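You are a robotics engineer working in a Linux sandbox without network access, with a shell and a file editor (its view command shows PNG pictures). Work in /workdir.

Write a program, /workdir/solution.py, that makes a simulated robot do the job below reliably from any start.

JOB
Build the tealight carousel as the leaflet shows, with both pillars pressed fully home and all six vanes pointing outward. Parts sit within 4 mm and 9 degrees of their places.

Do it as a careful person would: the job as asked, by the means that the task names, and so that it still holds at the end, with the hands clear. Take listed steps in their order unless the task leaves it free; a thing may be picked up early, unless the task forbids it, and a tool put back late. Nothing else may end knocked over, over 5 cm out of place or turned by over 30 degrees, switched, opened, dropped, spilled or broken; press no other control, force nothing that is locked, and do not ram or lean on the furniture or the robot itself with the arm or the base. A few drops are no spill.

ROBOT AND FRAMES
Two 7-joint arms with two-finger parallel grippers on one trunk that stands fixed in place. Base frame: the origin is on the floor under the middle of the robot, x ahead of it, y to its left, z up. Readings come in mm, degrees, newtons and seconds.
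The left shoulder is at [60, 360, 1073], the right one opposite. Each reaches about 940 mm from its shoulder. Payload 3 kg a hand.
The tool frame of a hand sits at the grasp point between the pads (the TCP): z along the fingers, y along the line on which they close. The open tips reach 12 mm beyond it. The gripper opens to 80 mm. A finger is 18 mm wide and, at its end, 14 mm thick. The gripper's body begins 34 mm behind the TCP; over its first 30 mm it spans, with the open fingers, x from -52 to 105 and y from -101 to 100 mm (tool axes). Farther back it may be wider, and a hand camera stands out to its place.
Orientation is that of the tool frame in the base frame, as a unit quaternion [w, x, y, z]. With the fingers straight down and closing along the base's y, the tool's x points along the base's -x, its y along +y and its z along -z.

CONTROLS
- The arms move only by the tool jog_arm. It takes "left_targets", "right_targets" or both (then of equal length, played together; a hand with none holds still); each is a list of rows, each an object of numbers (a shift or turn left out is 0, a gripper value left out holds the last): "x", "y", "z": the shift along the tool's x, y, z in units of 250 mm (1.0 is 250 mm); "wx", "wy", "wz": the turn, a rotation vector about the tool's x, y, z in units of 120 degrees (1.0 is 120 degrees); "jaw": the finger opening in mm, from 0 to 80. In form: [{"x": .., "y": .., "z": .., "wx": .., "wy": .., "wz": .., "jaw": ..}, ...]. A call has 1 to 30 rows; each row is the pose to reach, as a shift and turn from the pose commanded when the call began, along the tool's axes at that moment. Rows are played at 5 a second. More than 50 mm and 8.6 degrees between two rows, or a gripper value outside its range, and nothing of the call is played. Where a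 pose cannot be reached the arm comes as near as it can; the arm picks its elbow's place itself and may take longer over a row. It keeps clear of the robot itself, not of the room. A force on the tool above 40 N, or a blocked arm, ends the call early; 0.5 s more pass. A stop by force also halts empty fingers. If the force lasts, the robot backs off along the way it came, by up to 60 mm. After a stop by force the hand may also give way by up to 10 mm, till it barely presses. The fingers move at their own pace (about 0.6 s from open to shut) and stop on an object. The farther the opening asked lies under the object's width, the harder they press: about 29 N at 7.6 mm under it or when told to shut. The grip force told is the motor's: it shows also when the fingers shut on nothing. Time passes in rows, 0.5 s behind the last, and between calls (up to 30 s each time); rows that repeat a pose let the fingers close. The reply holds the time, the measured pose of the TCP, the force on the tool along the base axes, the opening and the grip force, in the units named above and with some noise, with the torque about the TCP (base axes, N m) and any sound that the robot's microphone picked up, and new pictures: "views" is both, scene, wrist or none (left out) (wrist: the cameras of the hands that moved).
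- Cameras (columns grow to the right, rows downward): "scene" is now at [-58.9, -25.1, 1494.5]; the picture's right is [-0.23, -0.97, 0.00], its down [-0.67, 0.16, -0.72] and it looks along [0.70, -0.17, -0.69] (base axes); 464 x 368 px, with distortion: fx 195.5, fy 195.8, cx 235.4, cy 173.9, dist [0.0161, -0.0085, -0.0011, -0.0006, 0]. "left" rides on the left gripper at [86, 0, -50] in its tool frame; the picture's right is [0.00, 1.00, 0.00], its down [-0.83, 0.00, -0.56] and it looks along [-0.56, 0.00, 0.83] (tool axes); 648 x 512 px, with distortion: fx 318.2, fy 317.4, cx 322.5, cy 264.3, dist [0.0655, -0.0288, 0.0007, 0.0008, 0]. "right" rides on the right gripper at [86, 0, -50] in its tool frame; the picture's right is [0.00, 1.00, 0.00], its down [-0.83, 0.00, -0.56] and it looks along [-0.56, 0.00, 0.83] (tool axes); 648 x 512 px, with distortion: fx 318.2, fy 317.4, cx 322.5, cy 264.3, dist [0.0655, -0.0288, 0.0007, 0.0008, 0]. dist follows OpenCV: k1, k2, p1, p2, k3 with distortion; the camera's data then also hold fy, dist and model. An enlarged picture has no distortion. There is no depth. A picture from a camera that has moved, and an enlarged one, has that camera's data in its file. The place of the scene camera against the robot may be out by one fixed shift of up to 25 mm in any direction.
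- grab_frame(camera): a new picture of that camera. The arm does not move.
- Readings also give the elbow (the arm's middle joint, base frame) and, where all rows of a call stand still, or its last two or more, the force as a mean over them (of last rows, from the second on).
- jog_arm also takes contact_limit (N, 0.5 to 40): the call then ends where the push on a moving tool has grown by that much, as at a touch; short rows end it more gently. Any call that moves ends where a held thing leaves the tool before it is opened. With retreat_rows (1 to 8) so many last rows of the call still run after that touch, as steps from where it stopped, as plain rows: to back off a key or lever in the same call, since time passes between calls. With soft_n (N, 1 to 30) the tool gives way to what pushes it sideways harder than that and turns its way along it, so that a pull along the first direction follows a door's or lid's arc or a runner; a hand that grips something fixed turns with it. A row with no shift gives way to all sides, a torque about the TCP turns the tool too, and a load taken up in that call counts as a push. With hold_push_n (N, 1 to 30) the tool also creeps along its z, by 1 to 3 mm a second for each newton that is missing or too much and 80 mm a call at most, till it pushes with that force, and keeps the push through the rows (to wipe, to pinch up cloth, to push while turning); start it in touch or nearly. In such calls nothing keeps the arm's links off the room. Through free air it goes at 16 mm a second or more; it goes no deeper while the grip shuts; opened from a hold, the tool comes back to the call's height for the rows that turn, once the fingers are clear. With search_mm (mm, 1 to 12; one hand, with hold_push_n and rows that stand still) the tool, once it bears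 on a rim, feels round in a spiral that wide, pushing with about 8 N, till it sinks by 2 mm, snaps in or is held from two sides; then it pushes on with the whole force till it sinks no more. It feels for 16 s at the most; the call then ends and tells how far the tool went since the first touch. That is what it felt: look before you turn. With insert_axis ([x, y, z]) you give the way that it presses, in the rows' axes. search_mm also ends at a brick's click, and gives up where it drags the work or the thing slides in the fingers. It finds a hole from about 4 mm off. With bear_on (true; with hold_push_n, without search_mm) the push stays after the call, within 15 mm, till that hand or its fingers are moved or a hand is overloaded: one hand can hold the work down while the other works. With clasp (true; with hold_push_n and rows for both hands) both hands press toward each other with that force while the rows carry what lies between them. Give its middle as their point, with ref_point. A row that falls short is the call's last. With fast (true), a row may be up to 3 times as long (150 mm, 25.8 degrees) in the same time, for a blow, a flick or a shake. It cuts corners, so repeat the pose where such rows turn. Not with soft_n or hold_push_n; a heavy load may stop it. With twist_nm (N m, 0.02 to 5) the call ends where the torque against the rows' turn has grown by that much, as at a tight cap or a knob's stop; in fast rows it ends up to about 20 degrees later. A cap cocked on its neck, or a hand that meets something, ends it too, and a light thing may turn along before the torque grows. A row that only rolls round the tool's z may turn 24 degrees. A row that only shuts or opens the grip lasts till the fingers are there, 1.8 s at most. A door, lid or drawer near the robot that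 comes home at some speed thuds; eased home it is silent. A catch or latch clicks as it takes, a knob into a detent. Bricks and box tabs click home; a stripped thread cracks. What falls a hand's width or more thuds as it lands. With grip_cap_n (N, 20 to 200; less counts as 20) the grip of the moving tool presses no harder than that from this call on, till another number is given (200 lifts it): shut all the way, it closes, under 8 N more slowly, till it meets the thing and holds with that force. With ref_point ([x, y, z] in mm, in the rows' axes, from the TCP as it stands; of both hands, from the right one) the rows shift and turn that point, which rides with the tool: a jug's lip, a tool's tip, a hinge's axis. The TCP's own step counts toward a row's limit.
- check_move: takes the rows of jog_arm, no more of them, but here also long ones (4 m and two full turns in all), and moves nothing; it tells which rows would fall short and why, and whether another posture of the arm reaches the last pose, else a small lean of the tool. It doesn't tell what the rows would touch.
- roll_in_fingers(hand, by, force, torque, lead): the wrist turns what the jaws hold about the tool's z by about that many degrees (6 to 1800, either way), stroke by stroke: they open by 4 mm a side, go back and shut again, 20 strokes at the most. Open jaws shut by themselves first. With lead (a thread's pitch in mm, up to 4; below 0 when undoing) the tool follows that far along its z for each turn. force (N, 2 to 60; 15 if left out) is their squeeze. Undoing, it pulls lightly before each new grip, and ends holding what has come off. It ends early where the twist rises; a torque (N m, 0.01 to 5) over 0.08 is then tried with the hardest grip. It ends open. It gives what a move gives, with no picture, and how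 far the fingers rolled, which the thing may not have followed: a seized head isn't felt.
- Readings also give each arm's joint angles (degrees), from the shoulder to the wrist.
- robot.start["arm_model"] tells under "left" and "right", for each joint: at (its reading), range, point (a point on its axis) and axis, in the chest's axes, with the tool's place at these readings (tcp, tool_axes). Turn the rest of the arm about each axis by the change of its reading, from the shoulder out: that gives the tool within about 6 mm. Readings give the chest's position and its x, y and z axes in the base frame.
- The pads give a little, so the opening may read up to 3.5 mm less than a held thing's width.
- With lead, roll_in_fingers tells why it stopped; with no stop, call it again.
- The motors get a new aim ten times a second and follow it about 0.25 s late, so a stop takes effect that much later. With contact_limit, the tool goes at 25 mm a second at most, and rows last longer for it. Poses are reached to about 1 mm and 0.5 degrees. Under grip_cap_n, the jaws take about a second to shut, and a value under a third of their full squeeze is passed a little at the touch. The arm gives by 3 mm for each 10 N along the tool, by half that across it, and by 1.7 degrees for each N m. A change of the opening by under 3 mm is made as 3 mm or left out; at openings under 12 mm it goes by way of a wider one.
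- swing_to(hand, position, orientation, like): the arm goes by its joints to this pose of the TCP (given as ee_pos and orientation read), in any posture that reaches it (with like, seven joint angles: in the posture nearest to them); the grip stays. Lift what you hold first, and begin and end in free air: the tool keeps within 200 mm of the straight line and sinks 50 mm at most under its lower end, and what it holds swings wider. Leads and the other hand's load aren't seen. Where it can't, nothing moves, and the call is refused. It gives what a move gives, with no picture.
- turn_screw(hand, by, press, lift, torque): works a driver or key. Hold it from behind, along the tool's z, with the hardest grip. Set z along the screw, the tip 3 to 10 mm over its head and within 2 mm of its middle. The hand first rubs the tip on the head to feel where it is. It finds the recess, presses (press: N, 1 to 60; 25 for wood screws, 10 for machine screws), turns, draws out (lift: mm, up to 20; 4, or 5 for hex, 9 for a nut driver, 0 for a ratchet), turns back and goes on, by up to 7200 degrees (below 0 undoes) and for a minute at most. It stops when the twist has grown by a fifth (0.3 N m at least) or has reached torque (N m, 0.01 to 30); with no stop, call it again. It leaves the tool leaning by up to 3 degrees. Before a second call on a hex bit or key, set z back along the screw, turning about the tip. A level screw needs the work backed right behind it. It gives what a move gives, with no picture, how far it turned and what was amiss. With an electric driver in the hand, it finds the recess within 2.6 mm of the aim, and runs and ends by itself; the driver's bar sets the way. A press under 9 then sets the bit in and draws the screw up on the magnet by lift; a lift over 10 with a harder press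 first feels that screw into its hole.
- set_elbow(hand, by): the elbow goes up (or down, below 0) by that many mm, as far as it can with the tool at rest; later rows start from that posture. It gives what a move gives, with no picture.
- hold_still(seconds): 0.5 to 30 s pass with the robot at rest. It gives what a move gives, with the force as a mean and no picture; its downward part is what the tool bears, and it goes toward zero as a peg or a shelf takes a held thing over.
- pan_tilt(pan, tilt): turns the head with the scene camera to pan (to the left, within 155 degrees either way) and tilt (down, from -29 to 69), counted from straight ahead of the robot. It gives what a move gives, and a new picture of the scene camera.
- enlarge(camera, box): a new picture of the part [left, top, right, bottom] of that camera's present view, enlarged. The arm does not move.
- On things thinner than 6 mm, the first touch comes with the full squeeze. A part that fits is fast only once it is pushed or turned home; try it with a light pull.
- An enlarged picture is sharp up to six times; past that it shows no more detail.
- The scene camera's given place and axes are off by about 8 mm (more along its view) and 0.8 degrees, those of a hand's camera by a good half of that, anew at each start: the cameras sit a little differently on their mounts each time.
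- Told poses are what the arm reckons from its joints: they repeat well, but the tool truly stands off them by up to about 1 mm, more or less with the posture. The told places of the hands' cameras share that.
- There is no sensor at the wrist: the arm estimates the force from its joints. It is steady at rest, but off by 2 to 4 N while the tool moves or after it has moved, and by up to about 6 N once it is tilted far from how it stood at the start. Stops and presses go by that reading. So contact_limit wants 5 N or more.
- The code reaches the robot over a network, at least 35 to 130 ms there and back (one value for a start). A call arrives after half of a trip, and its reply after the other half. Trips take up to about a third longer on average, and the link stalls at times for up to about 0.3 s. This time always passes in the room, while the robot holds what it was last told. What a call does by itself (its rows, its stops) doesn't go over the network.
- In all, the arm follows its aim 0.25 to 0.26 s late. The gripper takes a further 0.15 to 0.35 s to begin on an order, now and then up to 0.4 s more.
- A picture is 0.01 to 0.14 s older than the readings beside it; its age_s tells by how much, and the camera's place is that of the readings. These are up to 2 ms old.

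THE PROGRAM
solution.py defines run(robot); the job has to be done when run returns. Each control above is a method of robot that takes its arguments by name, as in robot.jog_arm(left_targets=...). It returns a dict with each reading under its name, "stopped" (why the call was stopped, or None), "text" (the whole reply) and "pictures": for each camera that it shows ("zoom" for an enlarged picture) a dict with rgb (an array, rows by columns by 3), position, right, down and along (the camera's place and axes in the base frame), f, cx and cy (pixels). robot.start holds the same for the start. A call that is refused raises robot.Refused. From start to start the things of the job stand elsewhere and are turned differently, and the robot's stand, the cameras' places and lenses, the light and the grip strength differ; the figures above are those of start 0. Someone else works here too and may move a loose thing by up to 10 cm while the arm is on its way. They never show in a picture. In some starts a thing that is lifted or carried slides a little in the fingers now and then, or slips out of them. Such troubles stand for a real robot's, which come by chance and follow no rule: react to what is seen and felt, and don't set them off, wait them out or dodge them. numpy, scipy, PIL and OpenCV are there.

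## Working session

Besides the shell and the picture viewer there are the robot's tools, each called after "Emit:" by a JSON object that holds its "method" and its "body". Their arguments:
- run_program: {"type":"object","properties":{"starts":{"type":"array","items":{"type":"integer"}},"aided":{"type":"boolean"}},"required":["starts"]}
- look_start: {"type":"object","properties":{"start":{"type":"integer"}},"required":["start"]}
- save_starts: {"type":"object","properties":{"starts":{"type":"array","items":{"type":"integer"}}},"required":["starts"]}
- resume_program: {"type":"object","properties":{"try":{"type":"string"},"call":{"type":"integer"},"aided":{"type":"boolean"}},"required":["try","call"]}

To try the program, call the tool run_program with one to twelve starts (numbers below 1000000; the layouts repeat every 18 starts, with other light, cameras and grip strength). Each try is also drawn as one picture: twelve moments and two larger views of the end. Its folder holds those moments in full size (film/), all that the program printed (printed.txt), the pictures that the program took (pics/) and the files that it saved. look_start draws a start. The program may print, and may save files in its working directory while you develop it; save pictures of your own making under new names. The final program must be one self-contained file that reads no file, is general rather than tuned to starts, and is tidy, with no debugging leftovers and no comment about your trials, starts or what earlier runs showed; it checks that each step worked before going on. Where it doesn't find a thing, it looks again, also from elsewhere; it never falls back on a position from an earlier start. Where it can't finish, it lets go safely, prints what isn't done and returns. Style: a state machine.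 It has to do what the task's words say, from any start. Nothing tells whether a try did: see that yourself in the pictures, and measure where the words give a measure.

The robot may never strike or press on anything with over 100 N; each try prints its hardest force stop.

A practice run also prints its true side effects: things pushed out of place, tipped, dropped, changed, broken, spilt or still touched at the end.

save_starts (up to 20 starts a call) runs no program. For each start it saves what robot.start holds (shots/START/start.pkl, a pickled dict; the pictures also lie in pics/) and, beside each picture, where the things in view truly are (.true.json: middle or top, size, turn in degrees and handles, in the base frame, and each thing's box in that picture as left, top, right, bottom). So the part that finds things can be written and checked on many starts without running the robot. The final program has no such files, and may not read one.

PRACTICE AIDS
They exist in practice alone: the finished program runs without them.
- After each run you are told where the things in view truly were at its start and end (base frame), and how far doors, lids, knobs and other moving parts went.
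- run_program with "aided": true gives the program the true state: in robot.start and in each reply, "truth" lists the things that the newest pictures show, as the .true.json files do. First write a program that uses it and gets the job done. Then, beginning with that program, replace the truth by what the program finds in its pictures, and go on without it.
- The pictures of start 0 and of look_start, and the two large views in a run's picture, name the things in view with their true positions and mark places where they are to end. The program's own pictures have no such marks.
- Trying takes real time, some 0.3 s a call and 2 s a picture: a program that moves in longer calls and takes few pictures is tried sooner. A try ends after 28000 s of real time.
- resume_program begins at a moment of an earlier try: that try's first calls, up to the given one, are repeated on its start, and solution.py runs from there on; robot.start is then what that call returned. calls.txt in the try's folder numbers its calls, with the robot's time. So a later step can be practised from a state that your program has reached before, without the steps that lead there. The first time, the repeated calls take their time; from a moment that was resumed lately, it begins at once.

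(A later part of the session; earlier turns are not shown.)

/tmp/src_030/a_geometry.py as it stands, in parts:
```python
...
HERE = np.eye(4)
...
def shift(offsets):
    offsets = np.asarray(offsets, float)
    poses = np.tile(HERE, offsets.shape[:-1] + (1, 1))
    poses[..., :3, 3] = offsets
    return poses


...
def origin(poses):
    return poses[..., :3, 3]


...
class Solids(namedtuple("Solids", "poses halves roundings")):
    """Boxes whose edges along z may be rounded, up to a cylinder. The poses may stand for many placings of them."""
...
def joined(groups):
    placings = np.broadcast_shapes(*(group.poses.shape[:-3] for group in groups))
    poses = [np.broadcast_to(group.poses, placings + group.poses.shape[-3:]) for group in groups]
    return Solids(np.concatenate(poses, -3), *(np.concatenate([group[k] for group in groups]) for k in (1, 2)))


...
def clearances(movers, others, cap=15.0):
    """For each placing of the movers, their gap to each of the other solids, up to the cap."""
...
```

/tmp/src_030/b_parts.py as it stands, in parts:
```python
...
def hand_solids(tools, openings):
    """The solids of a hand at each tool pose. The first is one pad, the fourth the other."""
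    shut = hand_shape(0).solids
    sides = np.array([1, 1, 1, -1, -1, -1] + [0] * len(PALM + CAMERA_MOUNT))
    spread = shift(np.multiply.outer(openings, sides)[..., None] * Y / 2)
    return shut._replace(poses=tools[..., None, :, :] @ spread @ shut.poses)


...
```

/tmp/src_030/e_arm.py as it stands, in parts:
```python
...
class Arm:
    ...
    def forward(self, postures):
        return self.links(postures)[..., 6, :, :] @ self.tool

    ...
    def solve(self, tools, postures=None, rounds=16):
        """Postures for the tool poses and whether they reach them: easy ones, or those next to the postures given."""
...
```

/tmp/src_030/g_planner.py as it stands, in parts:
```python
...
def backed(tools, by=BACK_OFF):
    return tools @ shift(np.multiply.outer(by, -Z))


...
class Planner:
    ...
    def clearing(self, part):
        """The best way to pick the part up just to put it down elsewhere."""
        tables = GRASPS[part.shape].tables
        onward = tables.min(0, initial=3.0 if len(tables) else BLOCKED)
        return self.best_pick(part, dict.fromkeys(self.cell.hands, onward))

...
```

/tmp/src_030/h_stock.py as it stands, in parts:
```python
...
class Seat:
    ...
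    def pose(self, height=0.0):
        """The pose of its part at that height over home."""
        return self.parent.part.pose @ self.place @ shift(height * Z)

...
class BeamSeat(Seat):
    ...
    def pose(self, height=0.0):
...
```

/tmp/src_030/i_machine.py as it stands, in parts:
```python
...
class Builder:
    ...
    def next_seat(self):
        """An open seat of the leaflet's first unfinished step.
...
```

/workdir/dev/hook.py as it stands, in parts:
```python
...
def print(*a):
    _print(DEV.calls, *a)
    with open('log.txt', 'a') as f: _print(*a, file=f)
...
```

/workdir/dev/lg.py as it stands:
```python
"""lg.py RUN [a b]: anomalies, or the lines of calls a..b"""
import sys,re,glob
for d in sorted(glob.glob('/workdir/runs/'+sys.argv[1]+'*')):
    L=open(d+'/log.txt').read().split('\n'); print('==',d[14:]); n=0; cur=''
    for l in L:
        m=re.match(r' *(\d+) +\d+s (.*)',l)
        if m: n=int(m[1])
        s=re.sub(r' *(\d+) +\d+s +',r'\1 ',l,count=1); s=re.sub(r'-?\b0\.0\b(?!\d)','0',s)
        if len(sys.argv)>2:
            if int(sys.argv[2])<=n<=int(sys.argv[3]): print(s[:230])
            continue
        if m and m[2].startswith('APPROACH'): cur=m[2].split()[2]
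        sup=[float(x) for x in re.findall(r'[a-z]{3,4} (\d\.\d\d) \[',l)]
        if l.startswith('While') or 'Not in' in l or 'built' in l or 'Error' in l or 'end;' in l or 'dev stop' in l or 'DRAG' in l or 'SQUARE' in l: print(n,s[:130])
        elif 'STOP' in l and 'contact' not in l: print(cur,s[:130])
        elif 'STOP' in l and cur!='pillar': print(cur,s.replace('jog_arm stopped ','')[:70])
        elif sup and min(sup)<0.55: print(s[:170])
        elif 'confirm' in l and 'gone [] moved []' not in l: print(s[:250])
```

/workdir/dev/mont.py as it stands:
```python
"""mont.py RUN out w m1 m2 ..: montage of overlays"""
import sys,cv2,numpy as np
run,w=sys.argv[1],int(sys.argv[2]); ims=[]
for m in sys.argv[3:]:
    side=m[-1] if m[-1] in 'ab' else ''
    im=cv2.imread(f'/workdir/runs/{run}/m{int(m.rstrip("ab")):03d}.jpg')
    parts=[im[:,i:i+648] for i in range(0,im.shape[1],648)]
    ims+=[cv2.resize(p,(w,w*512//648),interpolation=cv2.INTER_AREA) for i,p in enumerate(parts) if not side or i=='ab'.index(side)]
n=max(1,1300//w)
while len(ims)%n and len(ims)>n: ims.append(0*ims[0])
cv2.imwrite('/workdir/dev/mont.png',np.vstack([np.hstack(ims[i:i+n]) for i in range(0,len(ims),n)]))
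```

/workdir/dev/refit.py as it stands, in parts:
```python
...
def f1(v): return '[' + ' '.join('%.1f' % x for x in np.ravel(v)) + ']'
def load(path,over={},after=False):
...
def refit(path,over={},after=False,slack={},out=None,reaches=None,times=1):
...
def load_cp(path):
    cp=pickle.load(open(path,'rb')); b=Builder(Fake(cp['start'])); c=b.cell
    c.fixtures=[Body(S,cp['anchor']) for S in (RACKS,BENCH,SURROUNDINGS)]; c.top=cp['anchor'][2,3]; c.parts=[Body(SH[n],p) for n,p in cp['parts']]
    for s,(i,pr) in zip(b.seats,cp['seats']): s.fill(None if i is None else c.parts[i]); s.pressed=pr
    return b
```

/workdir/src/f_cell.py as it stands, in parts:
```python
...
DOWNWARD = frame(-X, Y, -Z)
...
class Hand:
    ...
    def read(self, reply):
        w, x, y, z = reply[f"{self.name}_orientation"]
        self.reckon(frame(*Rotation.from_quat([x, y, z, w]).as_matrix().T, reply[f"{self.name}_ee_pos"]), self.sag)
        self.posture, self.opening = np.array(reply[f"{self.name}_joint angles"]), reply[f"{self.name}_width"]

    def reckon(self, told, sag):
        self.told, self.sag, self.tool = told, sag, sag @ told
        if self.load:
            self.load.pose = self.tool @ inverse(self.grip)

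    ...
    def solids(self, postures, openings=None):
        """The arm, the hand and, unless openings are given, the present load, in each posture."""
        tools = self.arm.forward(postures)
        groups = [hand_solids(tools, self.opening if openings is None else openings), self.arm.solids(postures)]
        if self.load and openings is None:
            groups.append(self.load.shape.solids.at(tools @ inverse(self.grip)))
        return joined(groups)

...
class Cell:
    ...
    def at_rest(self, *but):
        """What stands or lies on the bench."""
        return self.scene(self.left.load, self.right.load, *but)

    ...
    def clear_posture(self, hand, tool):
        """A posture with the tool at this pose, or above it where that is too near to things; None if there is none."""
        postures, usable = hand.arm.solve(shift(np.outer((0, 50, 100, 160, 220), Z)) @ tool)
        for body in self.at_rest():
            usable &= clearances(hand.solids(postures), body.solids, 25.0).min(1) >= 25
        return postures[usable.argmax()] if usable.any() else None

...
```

```bash
cd /workdir && cat dev/refit.py; cat > dev/t80.py <<'E'
exec(open('/workdir/dev/refit.py').read())
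b=load_cp('runs/032_start37/cp748.pkl'); c=b.cell
m=pickle.load(open('runs/032_start37/m095.pkl','rb'))
name,tool,op=[h for h in m['hands'] if h[0]=='right'][0]
print(f1(origin(tool)),tool[:3,:3].round(2),op)
legs=[]
with open('runs/032_start37/legs.pkl','rb') as f:
    try:
        while 1: legs.append(pickle.load(f))
    except EOFError: pass
L=[l for l in legs if l['call']==754][0]; q=L['b']; print(f1(q),f1(L['like']))
h=c.right
for by in (0,20,30,35,40,55):
    t=backed(tool,-by); p=h.arm.solve(t[None],q[None])[0]
    mv=joined([hand_solids(t[None],op),h.arm.solids(p)])
    print(by,f1(origin(t)))
    for body in c.at_rest():
        g=clearances(mv,body.solids,60.0)[0]
        for j in np.flatnonzero(g<25):
            one=body.solids._replace(poses=body.solids.poses[j:j+1],halves=body.solids.halves[j:j+1],roundings=body.solids.roundings[j:j+1])
            each=[clearances(Solids(mv.poses[:,i:i+1],mv.halves[i:i+1],mv.roundings[i:i+1]),one,60.0).min() for i in range(len(mv.halves))]
            print('    ',body.shape.name,j,'%.1f'%g[j],'by',np.argmin(each))
E
python3 dev/t80.py
```

```text
import glob,pickle,sys
exec('\n\n'.join(open(f).read() for f in sorted(glob.glob('/workdir/src/*.py'))))
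np.set_printoptions(precision=1,suppress=True,linewidth=200)
SH={S.name:S for S in list(KIT)+[RACKS,BENCH,SURROUNDINGS]}
def f1(v): return '[' + ' '.join('%.1f' % x for x in np.ravel(v)) + ']'
def load(path,over={},after=False):
    d=pickle.load(open(path,'rb')); S=dict(SH,**over); loose={}
    for n,before,grip,sl,aft in d['loose']:
        b=Body(S[n],aft if after else before); b.grip=grip; loose[b]=sl
    scene=[Body(S[n],p) for n,p in d['scene']]+list(loose); views=[]
    for v in d['views']:
        bl=[Body(hand_shape(round(o),h!=v['hand']),t) for h,t,o in d['hands']]
        views.append(View(dict(rgb=cv2.imdecode(v['jpg'],1),f=v['f'],cx=v['cx'],cy=v['cy']),v['pose'],v['hand'],v['cast'],bl))
    return loose,views,scene,d
def refit(path,over={},after=False,slack={},out=None,reaches=None,times=1):
    loose,views,scene,d=load(path,over,after); before={b:b.pose for b in loose}; piv={b:b.pivot for b in loose}
    loose={b:slack.get(b.shape.name,s) for b,s in loose.items()}
    for _ in range(times): sup=fit(loose,views,scene,reaches or d['reaches'],d['drift'])[0]
    txt=' | '.join('%s %.2f %s'%(b.shape.name[:4],sup[b],f1(step_between(HERE,inverse(piv[b])@b.pose@inverse(before[b])@piv[b]))) for b in loose)
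    if out:
        ims=[]
        for v in views:
            v.pose=v.fitted; im=np.clip(v.rgb[...,::-1]*1.2,0,255).astype('u1').copy()
            for b in loose:
                pts=outline(b,v,scene,200)[0]
                if len(pts):
                    for x,y in v.project(carry(b.pose,pts))[0]: cv2.circle(im,(int(x*16),int(y*16)),8,(255,255,0),-1,cv2.LINE_AA,4)
            ims.append(cv2.resize(im[::-1,::-1],(648,512)))
        cv2.imwrite(out,np.hstack(ims))
    return txt,sup,loose
class Fake:
    Refused=Exception
    def __init__(s,start): s.start=start
def load_sv(path):
    d=pickle.load(open(path,'rb')); cp=d['cp']; b=Builder(Fake(cp['start'])); c=b.cell
    c.fixtures=[Body(S,cp['anchor']) for S in (RACKS,BENCH,SURROUNDINGS)]; c.top=cp['anchor'][2,3]; c.parts=[Body(SH[n],p) for n,p in cp['parts']]
    for s,(i,pr) in zip(b.seats,cp['seats']): s.fill(None if i is None else c.parts[i]); s.pressed=pr
    views=[]
    for v in d['views']:
        bl=[Body(SH[n] if n in SH else Shape(n,[Lump(x) for x in L]),p) for n,p,L in v['blockers']]
        views.append(View(dict(rgb=cv2.imdecode(v['jpg'],1),f=v['f'],cx=v['cx'],cy=v['cy']),v['pose'],v['hand'],v['cast'],bl))
    for i in d['held']: c.parts[i].grip=HERE; c.right.load=c.parts[i]
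    return b,views
def sheet(views,bodies,scene,out='/workdir/pics/m.png',cols=3):
    ims=[]
    for v in views:
        im=np.clip(v.rgb[...,::-1]*1.1,0,255).astype('u1').copy()
        for b in bodies:
            pts=outline(b,v,scene,120)[0]
            if len(pts):
                for x,y in v.project(carry(b.pose,pts))[0]: cv2.circle(im,(int(x*16),int(y*16)),6,(255,255,0),-1,cv2.LINE_AA,4)
        ims.append(cv2.resize(im[::-1,::-1],(648,512)))
    ims+=[ims[0]*0]*(-len(ims)%cols)
    cv2.imwrite(out,np.vstack([np.hstack(ims[i:i+cols]) for i in range(0,len(ims),cols)]))
def load_cp(path):
    cp=pickle.load(open(path,'rb')); b=Builder(Fake(cp['start'])); c=b.cell
    c.fixtures=[Body(S,cp['anchor']) for S in (RACKS,BENCH,SURROUNDINGS)]; c.top=cp['anchor'][2,3]; c.parts=[Body(SH[n],p) for n,p in cp['parts']]
    for s,(i,pr) in zip(b.seats,cp['seats']): s.fill(None if i is None else c.parts[i]); s.pressed=pr
    return b
[889.9 -414.3 810.7] [[ 0.5 -0.7  0.5]
 [-0.8 -0.6 -0.1]
 [ 0.4 -0.3 -0.9]] 30.2
[-4.6 61.5 0.5 72.0 -15.3 16.3 -117.7] [-3.5 61.6 -0.8 71.9 -12.5 16.2 -119.5]
0 [889.9 -414.3 810.7]
20 [900.0 -416.5 793.5]
     racks 1 11.7 by 0
30 [905.0 -417.5 785.0]
     racks 1 4.7 by 0
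     bench 0 23.3 by 0
     finial 0 24.7 by 17
     vane 0 23.5 by 0
     vane 1 17.1 by 3
35 [907.5 -418.1 780.7]
     racks 1 1.6 by 0
     bench 0 19.0 by 0
     surroundings 3 23.3 by 3
     finial 0 23.2 by 17
     beam 0 23.7 by 16
     vane 0 20.3 by 3
     vane 1 12.7 by 3
     vane 2 24.9 by 0
40 [910.0 -418.6 776.4]
     racks 1 1.1 by 0
     bench 0 14.8 by 0
     surroundings 3 19.0 by 3
     pillar 2 23.6 by 16
     finial 0 22.0 by 17
     beam 0 21.0 by 16
     vane 0 16.3 by 3
     vane 1 8.8 by 3
     vane 2 20.3 by 0
55 [917.6 -420.2 763.5]
     racks 1 2.4 by 0
     bench 0 1.9 by 0
     surroundings 3 6.0 by 3
     pillar 0 16.5 by 16
     pillar 2 15.0 by 16
     pillar 3 21.5 by 16
     finial 0 18.0 by 16
     beam 0 12.6 by 16
     vane 0 5.9 by 3
     vane 1 5.4 by 3
     vane 2 9.2 by 0
```

View /workdir/runs/032_start37/film.png

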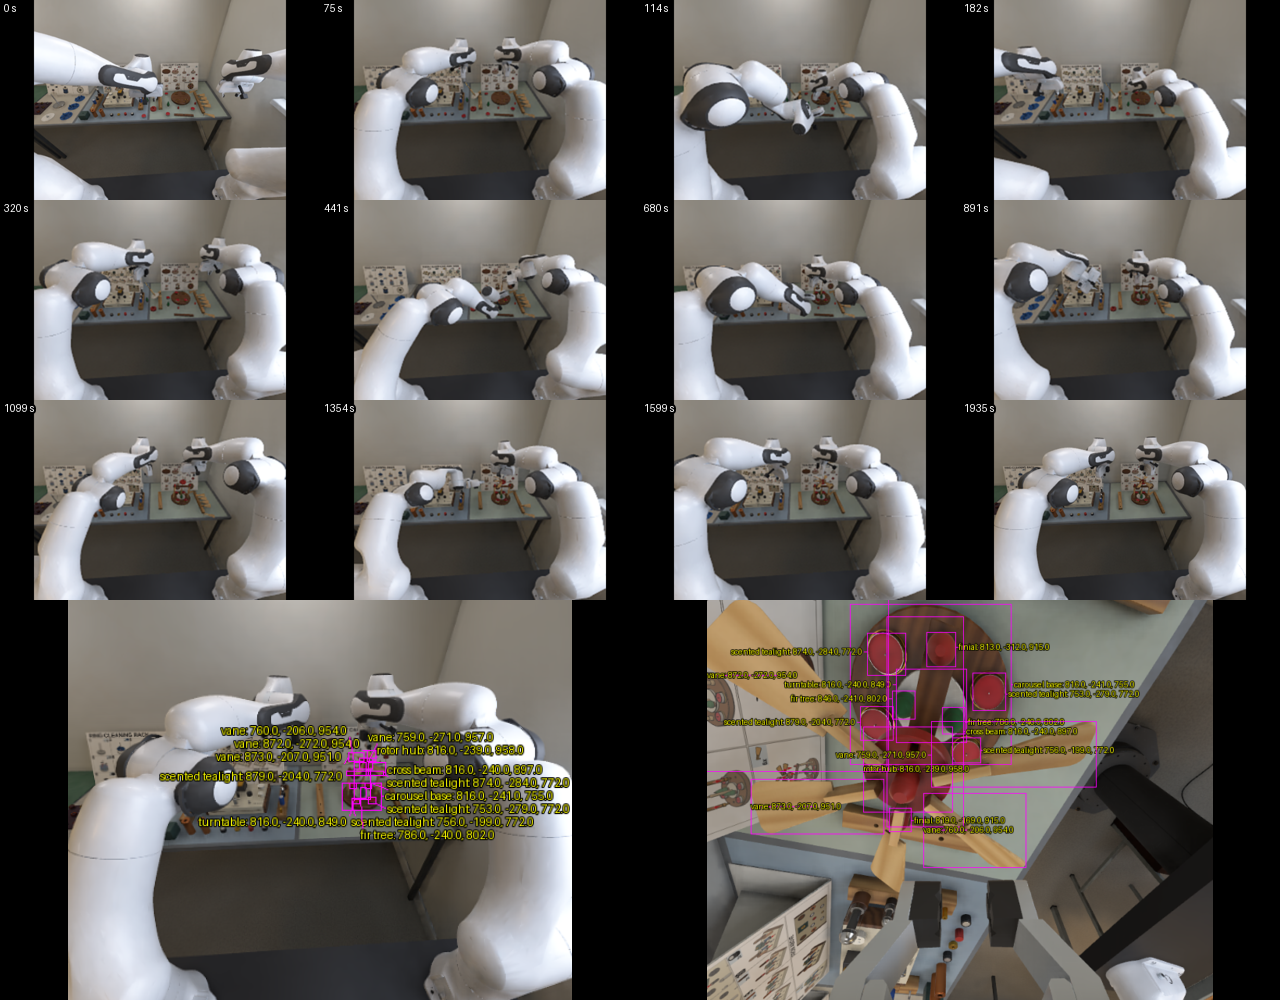

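```bash
cd /workdir && python3 dev/lg.py 032_start39 | cut -c1-170; python3 dev/lg.py 032_start42 | cut -c1-170; python3 dev/lg.py 032_start37 625 640;  python3 dev/lg.py 032_start37 835 840; cat > dev/t81.py <<'E'
exec(open('/workdir/dev/refit.py').read())
import time
for f in sys.argv[2:]:
    b=load_cp(f); c=b.cell
    for h,q in zip(c.hands,[(610,440),(610,-440)]):
        h.posture=c.clear_posture(h,shift((540,q[1],1060))@DOWNWARD); h.reckon(h.arm.forward(h.posture),HERE)
    print(f,b.next_seat().shape.name)
    for p in c.parts:
        if not p.seat and eval(sys.argv[1]):
            t=time.time(); k=b.planner.clearing(p)
            print('   ',p.shape.name,f1(origin(p.pose)),'x',f1(p.pose[:3,0]*10),'pick %.1f'%k.cost,k.hand and k.hand.name,k.cost<1e9 and (f1(origin(p.pose@k.approach)),k.width,f1(k.skew)),'%.0fs'%(time.time()-t))
E
python3 dev/t81.py 'p.shape is VANE and p.pose[0,3]>890' runs/032_start37/cp{031,231,333,524,625,674,748,829,873}.pkl
```

```text
== 032_start39
tealight 63 STOP in row 6 (right hand): contact
tree 277 STOP in row 12 (right hand): contact
beam 471 STOP in row 7 (right hand): contact
beam 476 STOP in row 7 (right hand): contact
beam 481 STOP in row 6 (right hand): contact
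beam 500 STOP in row 13 (right hand): contact
beam 505 STOP in row 13 (right hand): contact
beam 514 STOP in row 12 (right hand): contact
beam 519 STOP in row 12 (right hand): contact
beam 528 STOP in row 12 (right hand): contact
beam 533 STOP in row 14 (right hand): contact
beam 546 STOP in row 5 (right hand): contact
beam 555 STOP in row 15 (right hand): contact
559 m088 turn 0.38 [0 -0.1 0 0.3 0.2 0.2] | pill 0.86 [0.1 0.8 0.1 -0.3 0 0] | pill 0.87 [0.1 0.5 -0.1 -0.2 0 0] | beam 0.89 [0.3 0 -0.2 0.1 0 0.2] misfit [2.0 26.9 0.4] 
beam 568 STOP in row 7 (right hand): contact
beam 581 STOP in row 13 (right hand): contact
581 While in state 'insert': the beam won't go in.
622 confirm: gone [] moved [('base', '[0.7 3.4 -0.3 0 0 -0.6]'), ('pillar', '[0.4 3.7 0.1 -0.3 0.4 -0.6]'), ('pillar', '[1.2 4.0 -0.2 0.3 0 -0.6]'), ('turntable', '[0.3 3
beam 629 STOP in row 12 (right hand): contact
vane 967 STOP in row 12 (right hand): contact
1131 confirm: gone [] moved [('beam', '[-0.2 2.2 -0.2 0.1 -0.4 0]')]
1173 The carousel is built.
1176 end; real 2249 s, cpu 461 s, mishaps 1
== 032_start42
247 While in state 'single_out': there is no way to get at a tree.
280 confirm: gone [] moved [('tree', '[1.5 -0.8 -1.1 0.1 1.0 0.4]')]
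914 The carousel is built.
916 end; real 1572 s, cpu 264 s, mishaps 1
== 032_start37
625 m083 turn 0.86 [0.1 0 0 -0.3 0 0.3] | hub 0.90 [0.2 -0.2 1.1 -0.2 0.2 0.1] misfit [1.1 1.1 0.2] drift [0.4 0.4 0.3]
625 APPROACH right vane cost 10.7 at [926.4 -438.7 764.3] tilt 35 w 6.5 skew [8.5 0 -48.4] part tilt 28
634 m084 vane 0.95 [-1.0 -0.3 0 -0.3 -0.9 0.2] drift 
634 SQUARE_UP 
635 slide right off [-0.8 1.0 0.4 0.4 0.2 0.3] F [-0.8 1.3 3.4] [-0.1 0 1.9]
638 slide right off [-2.1 0.3 -5.2 -0.5 0.6 0.5] F [1.6 1.2 1.8] [1.2 0.8 1.1]
638 SURVEY 
== 032_start37
835 m101 vane 0.95 [-0.4 -0.5 0.3 0.3 -1.2 1.2] drift 
835 SQUARE_UP 
839 slide right off [-2.7 -1.9 -3.2 0 0 0] F [1.0 -0.6 1.3] [0.8 1.0 1.6]
839 SURVEY 
runs/032_start37/cp031.pkl tealight
    vane [936.7 -448.9 751.6] x [-1.9 9.7 -1.8] pick 10.4 right ('[927.2 -443.9 765.2]', np.float64(6.5), '[9.0 0.0 43.1]') 1s
runs/032_start37/cp231.pkl turntable
    vane [936.8 -448.6 751.6] x [-1.9 9.7 -1.8] pick 9.8 right ('[928.0 -444.5 764.7]', np.float64(6.5), '[8.0 0.0 46.6]') 1s
runs/032_start37/cp333.pkl tree
    vane [936.8 -448.6 751.6] x [-1.9 9.7 -1.8] pick 9.7 right ('[928.1 -444.6 765.4]', np.float64(6.5), '[4.7 0.0 44.7]') 1s
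runs/032_start37/cp524.pkl finial
    vane [936.8 -448.6 751.6] x [-1.9 9.7 -1.8] pick 10.5 right ('[927.3 -443.6 764.8]', np.float64(6.5), '[11.0 0.0 45.1]') 1s
runs/032_start37/cp625.pkl vane
    vane [936.8 -448.6 751.6] x [-1.9 9.7 -1.8] pick 11.0 right ('[927.2 -443.5 764.8]', np.float64(6.5), '[11.6 0.0 47.8]') 2s
runs/032_start37/cp674.pkl vane
    vane [926.4 -430.5 752.3] x [-1.3 9.7 -1.8] pick 10.2 right ('[918.0 -423.8 766.2]', np.float64(6.5), '[1.6 0.0 40.9]') 1s
runs/032_start37/cp748.pkl vane
    vane [926.4 -430.5 752.3] x [-1.3 9.7 -1.8] pick 3.3 right ('[918.9 -425.1 764.2]', np.float64(6.5), '[1.4 0.0 14.1]') 1s
runs/032_start37/cp829.pkl vane
    vane [926.6 -430.6 752.0] x [-1.3 9.7 -1.8] pick 3.4 right ('[919.2 -425.1 763.6]', np.float64(6.5), '[2.2 0.0 13.2]') 1s
runs/032_start37/cp873.pkl vane
    vane [931.3 -417.7 752.0] x [-5.4 8.2 -1.9] pick 114.5 right ('[922.1 -415.1 763.2]', np.float64(6.5), '[0.7 0.0 0.0]') 2s
```

```bash
cd /workdir && python3 dev/lg.py 032_start39 440 520 | grep -v LEG | cut -c1-215; python3 dev/lg.py 032_start39 622 640 | grep -v LEG | cut -c1-215
```

```text
== 032_start39
440 m062 turn 0.92 [-0.1 0 0 -0.1 -0.2 0.3] | pill 0.82 [-0.2 -0.1 -0.1 0 -0.1 0] | pill 0.91 [-0.2 0 -0.1 0 -0.1 0] | beam 0.88 [0.6 0 -0.4 0.1 0.1 0] misfit [2.4 67.4 6.1] drift [0.4 -0.2 -1.0]
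444 m063 turn 0.92 [0 0 0 0 -0.1 0.4] | pill 0.83 [0.1 0 0 0 0 0] | pill 0.91 [-0.1 0 0 0 0 0] | beam 0.88 [-0.5 0.1 0.5 0.1 -0.1 0] misfit [2.3 65.3 0.3] drift [0 -0.1 -0.6]
448 m064 turn 0.92 [0 0 0 0 -0.1 0.3] | pill 0.83 [0 0 0 0 0 0] | pill 0.91 [0 0 0 0 0 0] | beam 0.85 [0 0 0 0 0 0] misfit [3.6 65.1 0.3] drift [0 -0.1 -0.8]
449 slide right off [0.2 -0.1 2.9 0.1 -0.3 0.2] F [0 0.9 -0.9] [0.1 1.4 4.5]
450 slide right off [-0.1 -1.1 -3.2 0.1 0.1 -0.3] F [0.1 1.4 4.5] [0.1 2.1 0.6]
453 m065 turn 0.92 [-0.1 0 0 0 -0.1 0.2] | pill 0.83 [-0.2 -0.1 -0.1 0 -0.1 0] | pill 0.91 [-0.2 0 -0.1 0 -0.1 0] | beam 0.88 [0.4 0 -0.3 0 0 0] misfit [2.8 67.8 7.7] drift [0.2 -0.2 -1.0]
454 slide right off [0.1 0.9 0.4 -0.2 0.3 0.1] F [0.2 2.1 0.6] [0.8 2.3 -0.5]
457 m066 turn 0.92 [0 0 0 0 0 0.2] | pill 0.87 [0.1 0.1 0 0 0 0] | pill 0.90 [0 0 0 0 0 0] | beam 0.84 [-0.4 0.1 0.4 0 0 0] misfit [1.9 65.5 0.4] drift [-0.1 -0.1 -0.7]
461 m067 turn 0.92 [0 0 0 0 -0.1 0.2] | pill 0.83 [0 0 0 0 0 0] | pill 0.91 [0 0 0 0 0 0] | beam 0.86 [0 0 0 0 0 0] misfit [1.0 64.6 0.3] drift [-0.1 -0.1 -0.8]
462 slide right off [-0.1 -0.4 4.5 -0.2 -0.6 0.1] F [1.0 2.1 -0.1] [0.3 2.3 6.0]
463 slide right off [-0.4 0.3 -4.5 0.5 0.3 -0.3] F [0.3 2.3 6.0] [-1.3 1.8 -0.5]
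466 m068 turn 0.92 [0 0 0 0 -0.1 0.2] | pill 0.83 [-0.1 0 -0.1 0 0 0] | pill 0.91 [-0.1 0 -0.1 0 -0.1 0] | beam 0.83 [0.1 0 -0.1 0 0 0] misfit [6.2 64.5 4.8] drift [0 -0.2 -1.0]
470 m069 turn 0.92 [0 0 0 0 0 0.2] | pill 0.85 [0.1 0.1 0.1 0 0 0] | pill 0.90 [0.1 -0.1 0.1 0 0 0] | beam 0.82 [-0.3 0 0.3 0 0 0] misfit [5.5 65.5 0.2] drift [-0.3 -0.1 -0.5]
471 STOP jog_arm stopped in row 7 (right hand): contact
471 slide right off [0 -0.5 7.9 -0.6 -0.3 -0.2] F [0.1 1.6 -0.2] [0.1 2.0 0.1]
475 m070 turn 0.92 [0 0 0 0 0 0.2] | pill 0.85 [0.1 0 0 0 0 0] | pill 0.90 [0.1 0 0.1 0 0 0] | beam 0.79 [0 -0.1 0 0 0.5 0.1] misfit [4.4 65.4 0.3] drift [-0.2 -0.1 -0.7]
476 STOP jog_arm stopped in row 7 (right hand): contact
476 slide right off [0 0.7 8.7 0 0.1 0.3] F [0.3 1.2 -0.4] [0.6 1.2 2.8]
477 slide right off [-0.2 -0.3 -1.0 0 0 -0.2] F [0.6 1.2 2.8] [0.5 1.4 0.1]
480 m071 turn 0.92 [0 0 0 0 -0.1 0.2] | pill 0.85 [0 0 0 0 0 0] | pill 0.91 [-0.1 0 0 0 0 0] | beam 0.80 [0.1 0 -0.1 0 0.3 0] misfit [5.2 64.5 0.4] drift [0 -0.1 -0.7]
481 STOP jog_arm stopped in row 6 (right hand): contact
481 slide right off [0.7 -0.4 8.9 -0.2 0.2 -0.1] F [0.5 1.3 0.2] [0.5 0.7 0.6]
482 slide right off [-1.2 0.6 -0.7 0.4 -0.1 -0.2] F [0.5 0.7 0.6] [-0.3 0.5 -0.9]
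485 m072 turn 0.92 [0 0 0 0 0 0.2] | pill 0.85 [0 0 0 0 0 0] | pill 0.91 [0 0 0 0 0 0] | beam 0.80 [-0.1 0 0.1 0 0.1 0] misfit [1.5 64.6 0.2] drift [-0.2 0 -0.7]
489 m073 turn 0.92 [0 0 0 0 0 0.1] | pill 0.83 [0 0 0 0 0 0] | pill 0.91 [0 0 0 0 0 0] | beam 0.80 [-0.1 0 0 0 0 0] misfit [0.5 65.3 0.2] drift [-0.1 0 -0.6]
490 slide right off [0.3 -0.6 -0.3 -0.1 0.4 0.3] F [-0.5 0.6 -0.8] [0.1 1.0 0.9]
491 slide right off [-0.4 0.1 -0.4 -0.2 -0.1 -0.2] F [0.1 1.0 0.9] [0.3 0.1 0.4]
495 mend right [-2.7 3.3 0.6]
495 m074 turn 0.93 [0 0 0 -1.1 0.4 -0.6] | pill 0.83 [-0.1 -0.2 -0.1 0.1 0 0] | pill 0.89 [-0.2 -0.1 -0.1 0.1 -0.1 0] | beam 0.88 [-0.2 0 0 -0.1 -0.2 0] misfit [4.6 27.3 0.6] drift [-0.4 -0.3 -0.8]
499 m075 turn 0.93 [0.1 -0.4 0 0.9 0.5 0.2] | pill 0.84 [0.1 0.1 0.1 -0.1 0 0] | pill 0.90 [0.1 0.1 0 0 0 0] | beam 0.86 [0 0 0.1 0 0 0] misfit [0.2 26.4 0.1] drift [-0.3 -0.1 -0.6]
500 STOP jog_arm stopped in row 13 (right hand): contact
500 slide right off [0.2 -1.1 10.2 -0.8 -0.1 -0.1] F [0.4 0.8 0.7] [0.3 0.5 0.7]
501 slide right off [0.2 -0.7 -1.1 -0.2 0.3 -0.1] F [0.3 0.5 0.7] [0.7 -1.6 -2.2]
504 m076 turn 0.76 [0.2 0.3 0 0.5 0.1 0.2] | pill 0.85 [0.1 -0.1 0.1 0.1 0 0] | pill 0.89 [0 -0.3 0.1 0.2 0 0] | beam 0.86 [0 0 0.1 0 0 0] misfit [0.2 25.4 0.4] drift [-0.6 -0.1 -0.5]
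505 STOP jog_arm stopped in row 13 (right hand): contact
505 slide right off [0 0.9 10.9 -0.5 0.1 0] F [0.7 -1.7 -2.1] [-0.2 -2.5 -0.5]
506 slide right off [-0.2 -0.6 -0.9 0.7 0.2 -0.1] F [-0.2 -2.5 -0.5] [0.6 -2.2 -2.0]
509 m077 turn 0.77 [0.2 0.2 0 0.5 0.4 0.2] | pill 0.88 [0.2 0.1 0.2 0 0.1 0] | pill 0.91 [0.3 0.5 0 0 0 0] | beam 0.86 [0.5 0 -0.2 0 0 0.1] misfit [2.2 25.1 0.8] drift [-0.3 -0.5 -0.6]
513 m078 turn 0.73 [0.1 0.6 0 -0.3 0.1 0.1] | pill 0.86 [0.1 0.1 0.1 0 0 0] | pill 0.90 [0.1 0.2 0 0 0 0] | beam 0.88 [0.2 0 -0.2 0 0 0.1] misfit [1.9 26.3 0.5] drift [-0.4 -0.6 -0.6]
514 STOP jog_arm stopped in row 12 (right hand): contact
514 slide right off [0 0.5 11.5 -0.1 -0.1 0.3] F [-0.1 -1.3 -1.3] [-1.1 0 0.4]
518 m079 turn 0.77 [0 0 0 0.1 0 -0.4] | pill 0.87 [0.2 0.2 0.1 -0.1 0 0] | pill 0.90 [0.1 0.3 0 0 0 0] | beam 0.87 [-0.2 0 0.1 -0.1 -0.1 -0.1] misfit [1.9 26.1 0.3] drift [-0.4 -0.4 -0.5]
519 STOP jog_arm stopped in row 12 (right hand): contact
519 slide right off [0.2 -0.4 12.0 0.4 0.1 -0.1] F [1.4 -1.0 -1.2] [1.3 0.2 0.6]
520 slide right off [-1.3 -0.1 -1.0 0.1 0.1 -0.1] F [1.3 0.2 0.6] [0.5 -0.8 -2.6]
== 032_start39
622 confirm: gone [] moved [('base', '[0.7 3.4 -0.3 0 0 -0.6]'), ('pillar', '[0.4 3.7 0.1 -0.3 0.4 -0.6]'), ('pillar', '[1.2 4.0 -0.2 0.3 0 -0.6]'), ('turntable', '[0.3 3.4 -0.3 -1.4 0.3 -3.2]'), ('tealight', '[1.5 
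622 parts 20 seated 10 top 739.9 [795.0 -25.5 739.9]
622 PUT_DOWN right cost 6.4 opening 21.6
628 m096 beam 0.74 [-0.1 0 0.1 0 0 0] drift 
629 STOP jog_arm stopped in row 12 (right hand): contact
629 slide right off [0.4 0.1 3.9 0.1 0 0] F [1.1 1.2 0.8] [1.2 1.1 1.4]
631 APPROACH right beam cost 0.6 at [634.0 -146.1 754.9] tilt 0 w 21.6 skew [0 0 0] part tilt 0
638 m097 beam 0.96 [-3.1 -0.2 -0.3 0 0.2 -0.1] drift 
```

```bash
cd /workdir && python3 dev/lg.py 032_start39 395 440 | grep -v LEG | cut -c1-215; python3 dev/mont.py 032_start39 640 62 76
```

```text
== 032_start39
396 SOUND jog_arm heard: snap
397 slide right off [-2.1 -0.3 -20.2 -0.1 0.9 0] F [-1.1 1.0 25.6] [-0.5 0.7 0.5]
399 sag left tool [-0.4 0.4 -2.0 -0.2 -0.7 -0.1] there [0.7 -0.5 0.4]
401 mend right [-1.6 -1.3 -1.4]
401 m055 base 0.76 [-1.2 -0.9 0 0 0 -0.2] | pill 0.95 [-1.0 -1.4 -1.7 0.1 0.1 -0.2] misfit [0.6 -0.8 0.1] drift [-0.9 -0.8 -0.7]
401 APPROACH right beam cost 0.7 at [606.7 -211.0 754.9] tilt 2 w 21.6 skew [0 0 0] part tilt 2
408 m056 beam 0.96 [-0.1 0.5 -0.2 0.1 0 -0.1] drift 
413 m057 beam 0.88 [-0.4 0 0 0 -0.2 0.2] drift 
413 INSERT right cost 0.1 opening 21.6
418 sag right tool [-0.3 -3.9 0.8 0.7 -0.1 0.6] there [0 -2.2 0.9]
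419 m058 turn 0.92 [-0.5 1.0 0 0.3 -0.1 -0.5] | pill 0.89 [0.1 0.1 0 0 0 0] | pill 0.85 [0.1 0 0 0 0 0] drift 
425 sag left tool [-1.2 -0.5 1.7 0.2 0 0] there [-1.2 -0.4 1.4]
427 mend right [0.2 -2.1 -1.4]
427 m059 turn 0.91 [-0.2 0 0 -0.1 -0.3 0.4] | pill 0.85 [0.1 -0.1 0.1 0 0 0] | pill 0.92 [-0.3 0.1 -0.2 0 -0.1 0] | beam 0.87 [0.4 -0.1 -0.5 -1.0 0.3 -0.1] misfit [3.6 84.9 1.0] drift [0 0 -0.9]
431 m060 turn 0.92 [-0.1 0 0 -0.1 -0.2 0.4] | pill 0.83 [0 0 0 0 0 0] | pill 0.91 [-0.2 0 -0.1 0 -0.1 0] | beam 0.83 [0 -0.1 0 -0.4 0 0] misfit [1.4 65.9 0.7] drift [0 -0.1 -0.7]
435 m061 turn 0.92 [-0.1 0 0 0 -0.1 0.4] | pill 0.85 [0 0 0 0 0 0] | pill 0.91 [-0.1 0.1 -0.1 0 -0.1 0] | beam 0.81 [0 0 0 -0.2 0 0] misfit [1.8 64.3 0.4] drift [0.1 -0.1 -0.7]
436 slide right off [0.6 0 3.2 -0.6 -0.3 0] F [-0.4 1.8 0.3] [-0.6 2.3 3.7]
437 slide right off [-0.4 0.3 -2.8 0.4 0.5 0] F [-0.6 2.3 3.7] [0 1.6 -1.5]
440 m062 turn 0.92 [-0.1 0 0 -0.1 -0.2 0.3] | pill 0.82 [-0.2 -0.1 -0.1 0 -0.1 0] | pill 0.91 [-0.2 0 -0.1 0 -0.1 0] | beam 0.88 [0.6 0 -0.4 0.1 0.1 0] misfit [2.4 67.4 6.1] drift [0.4 -0.2 -1.0]
```

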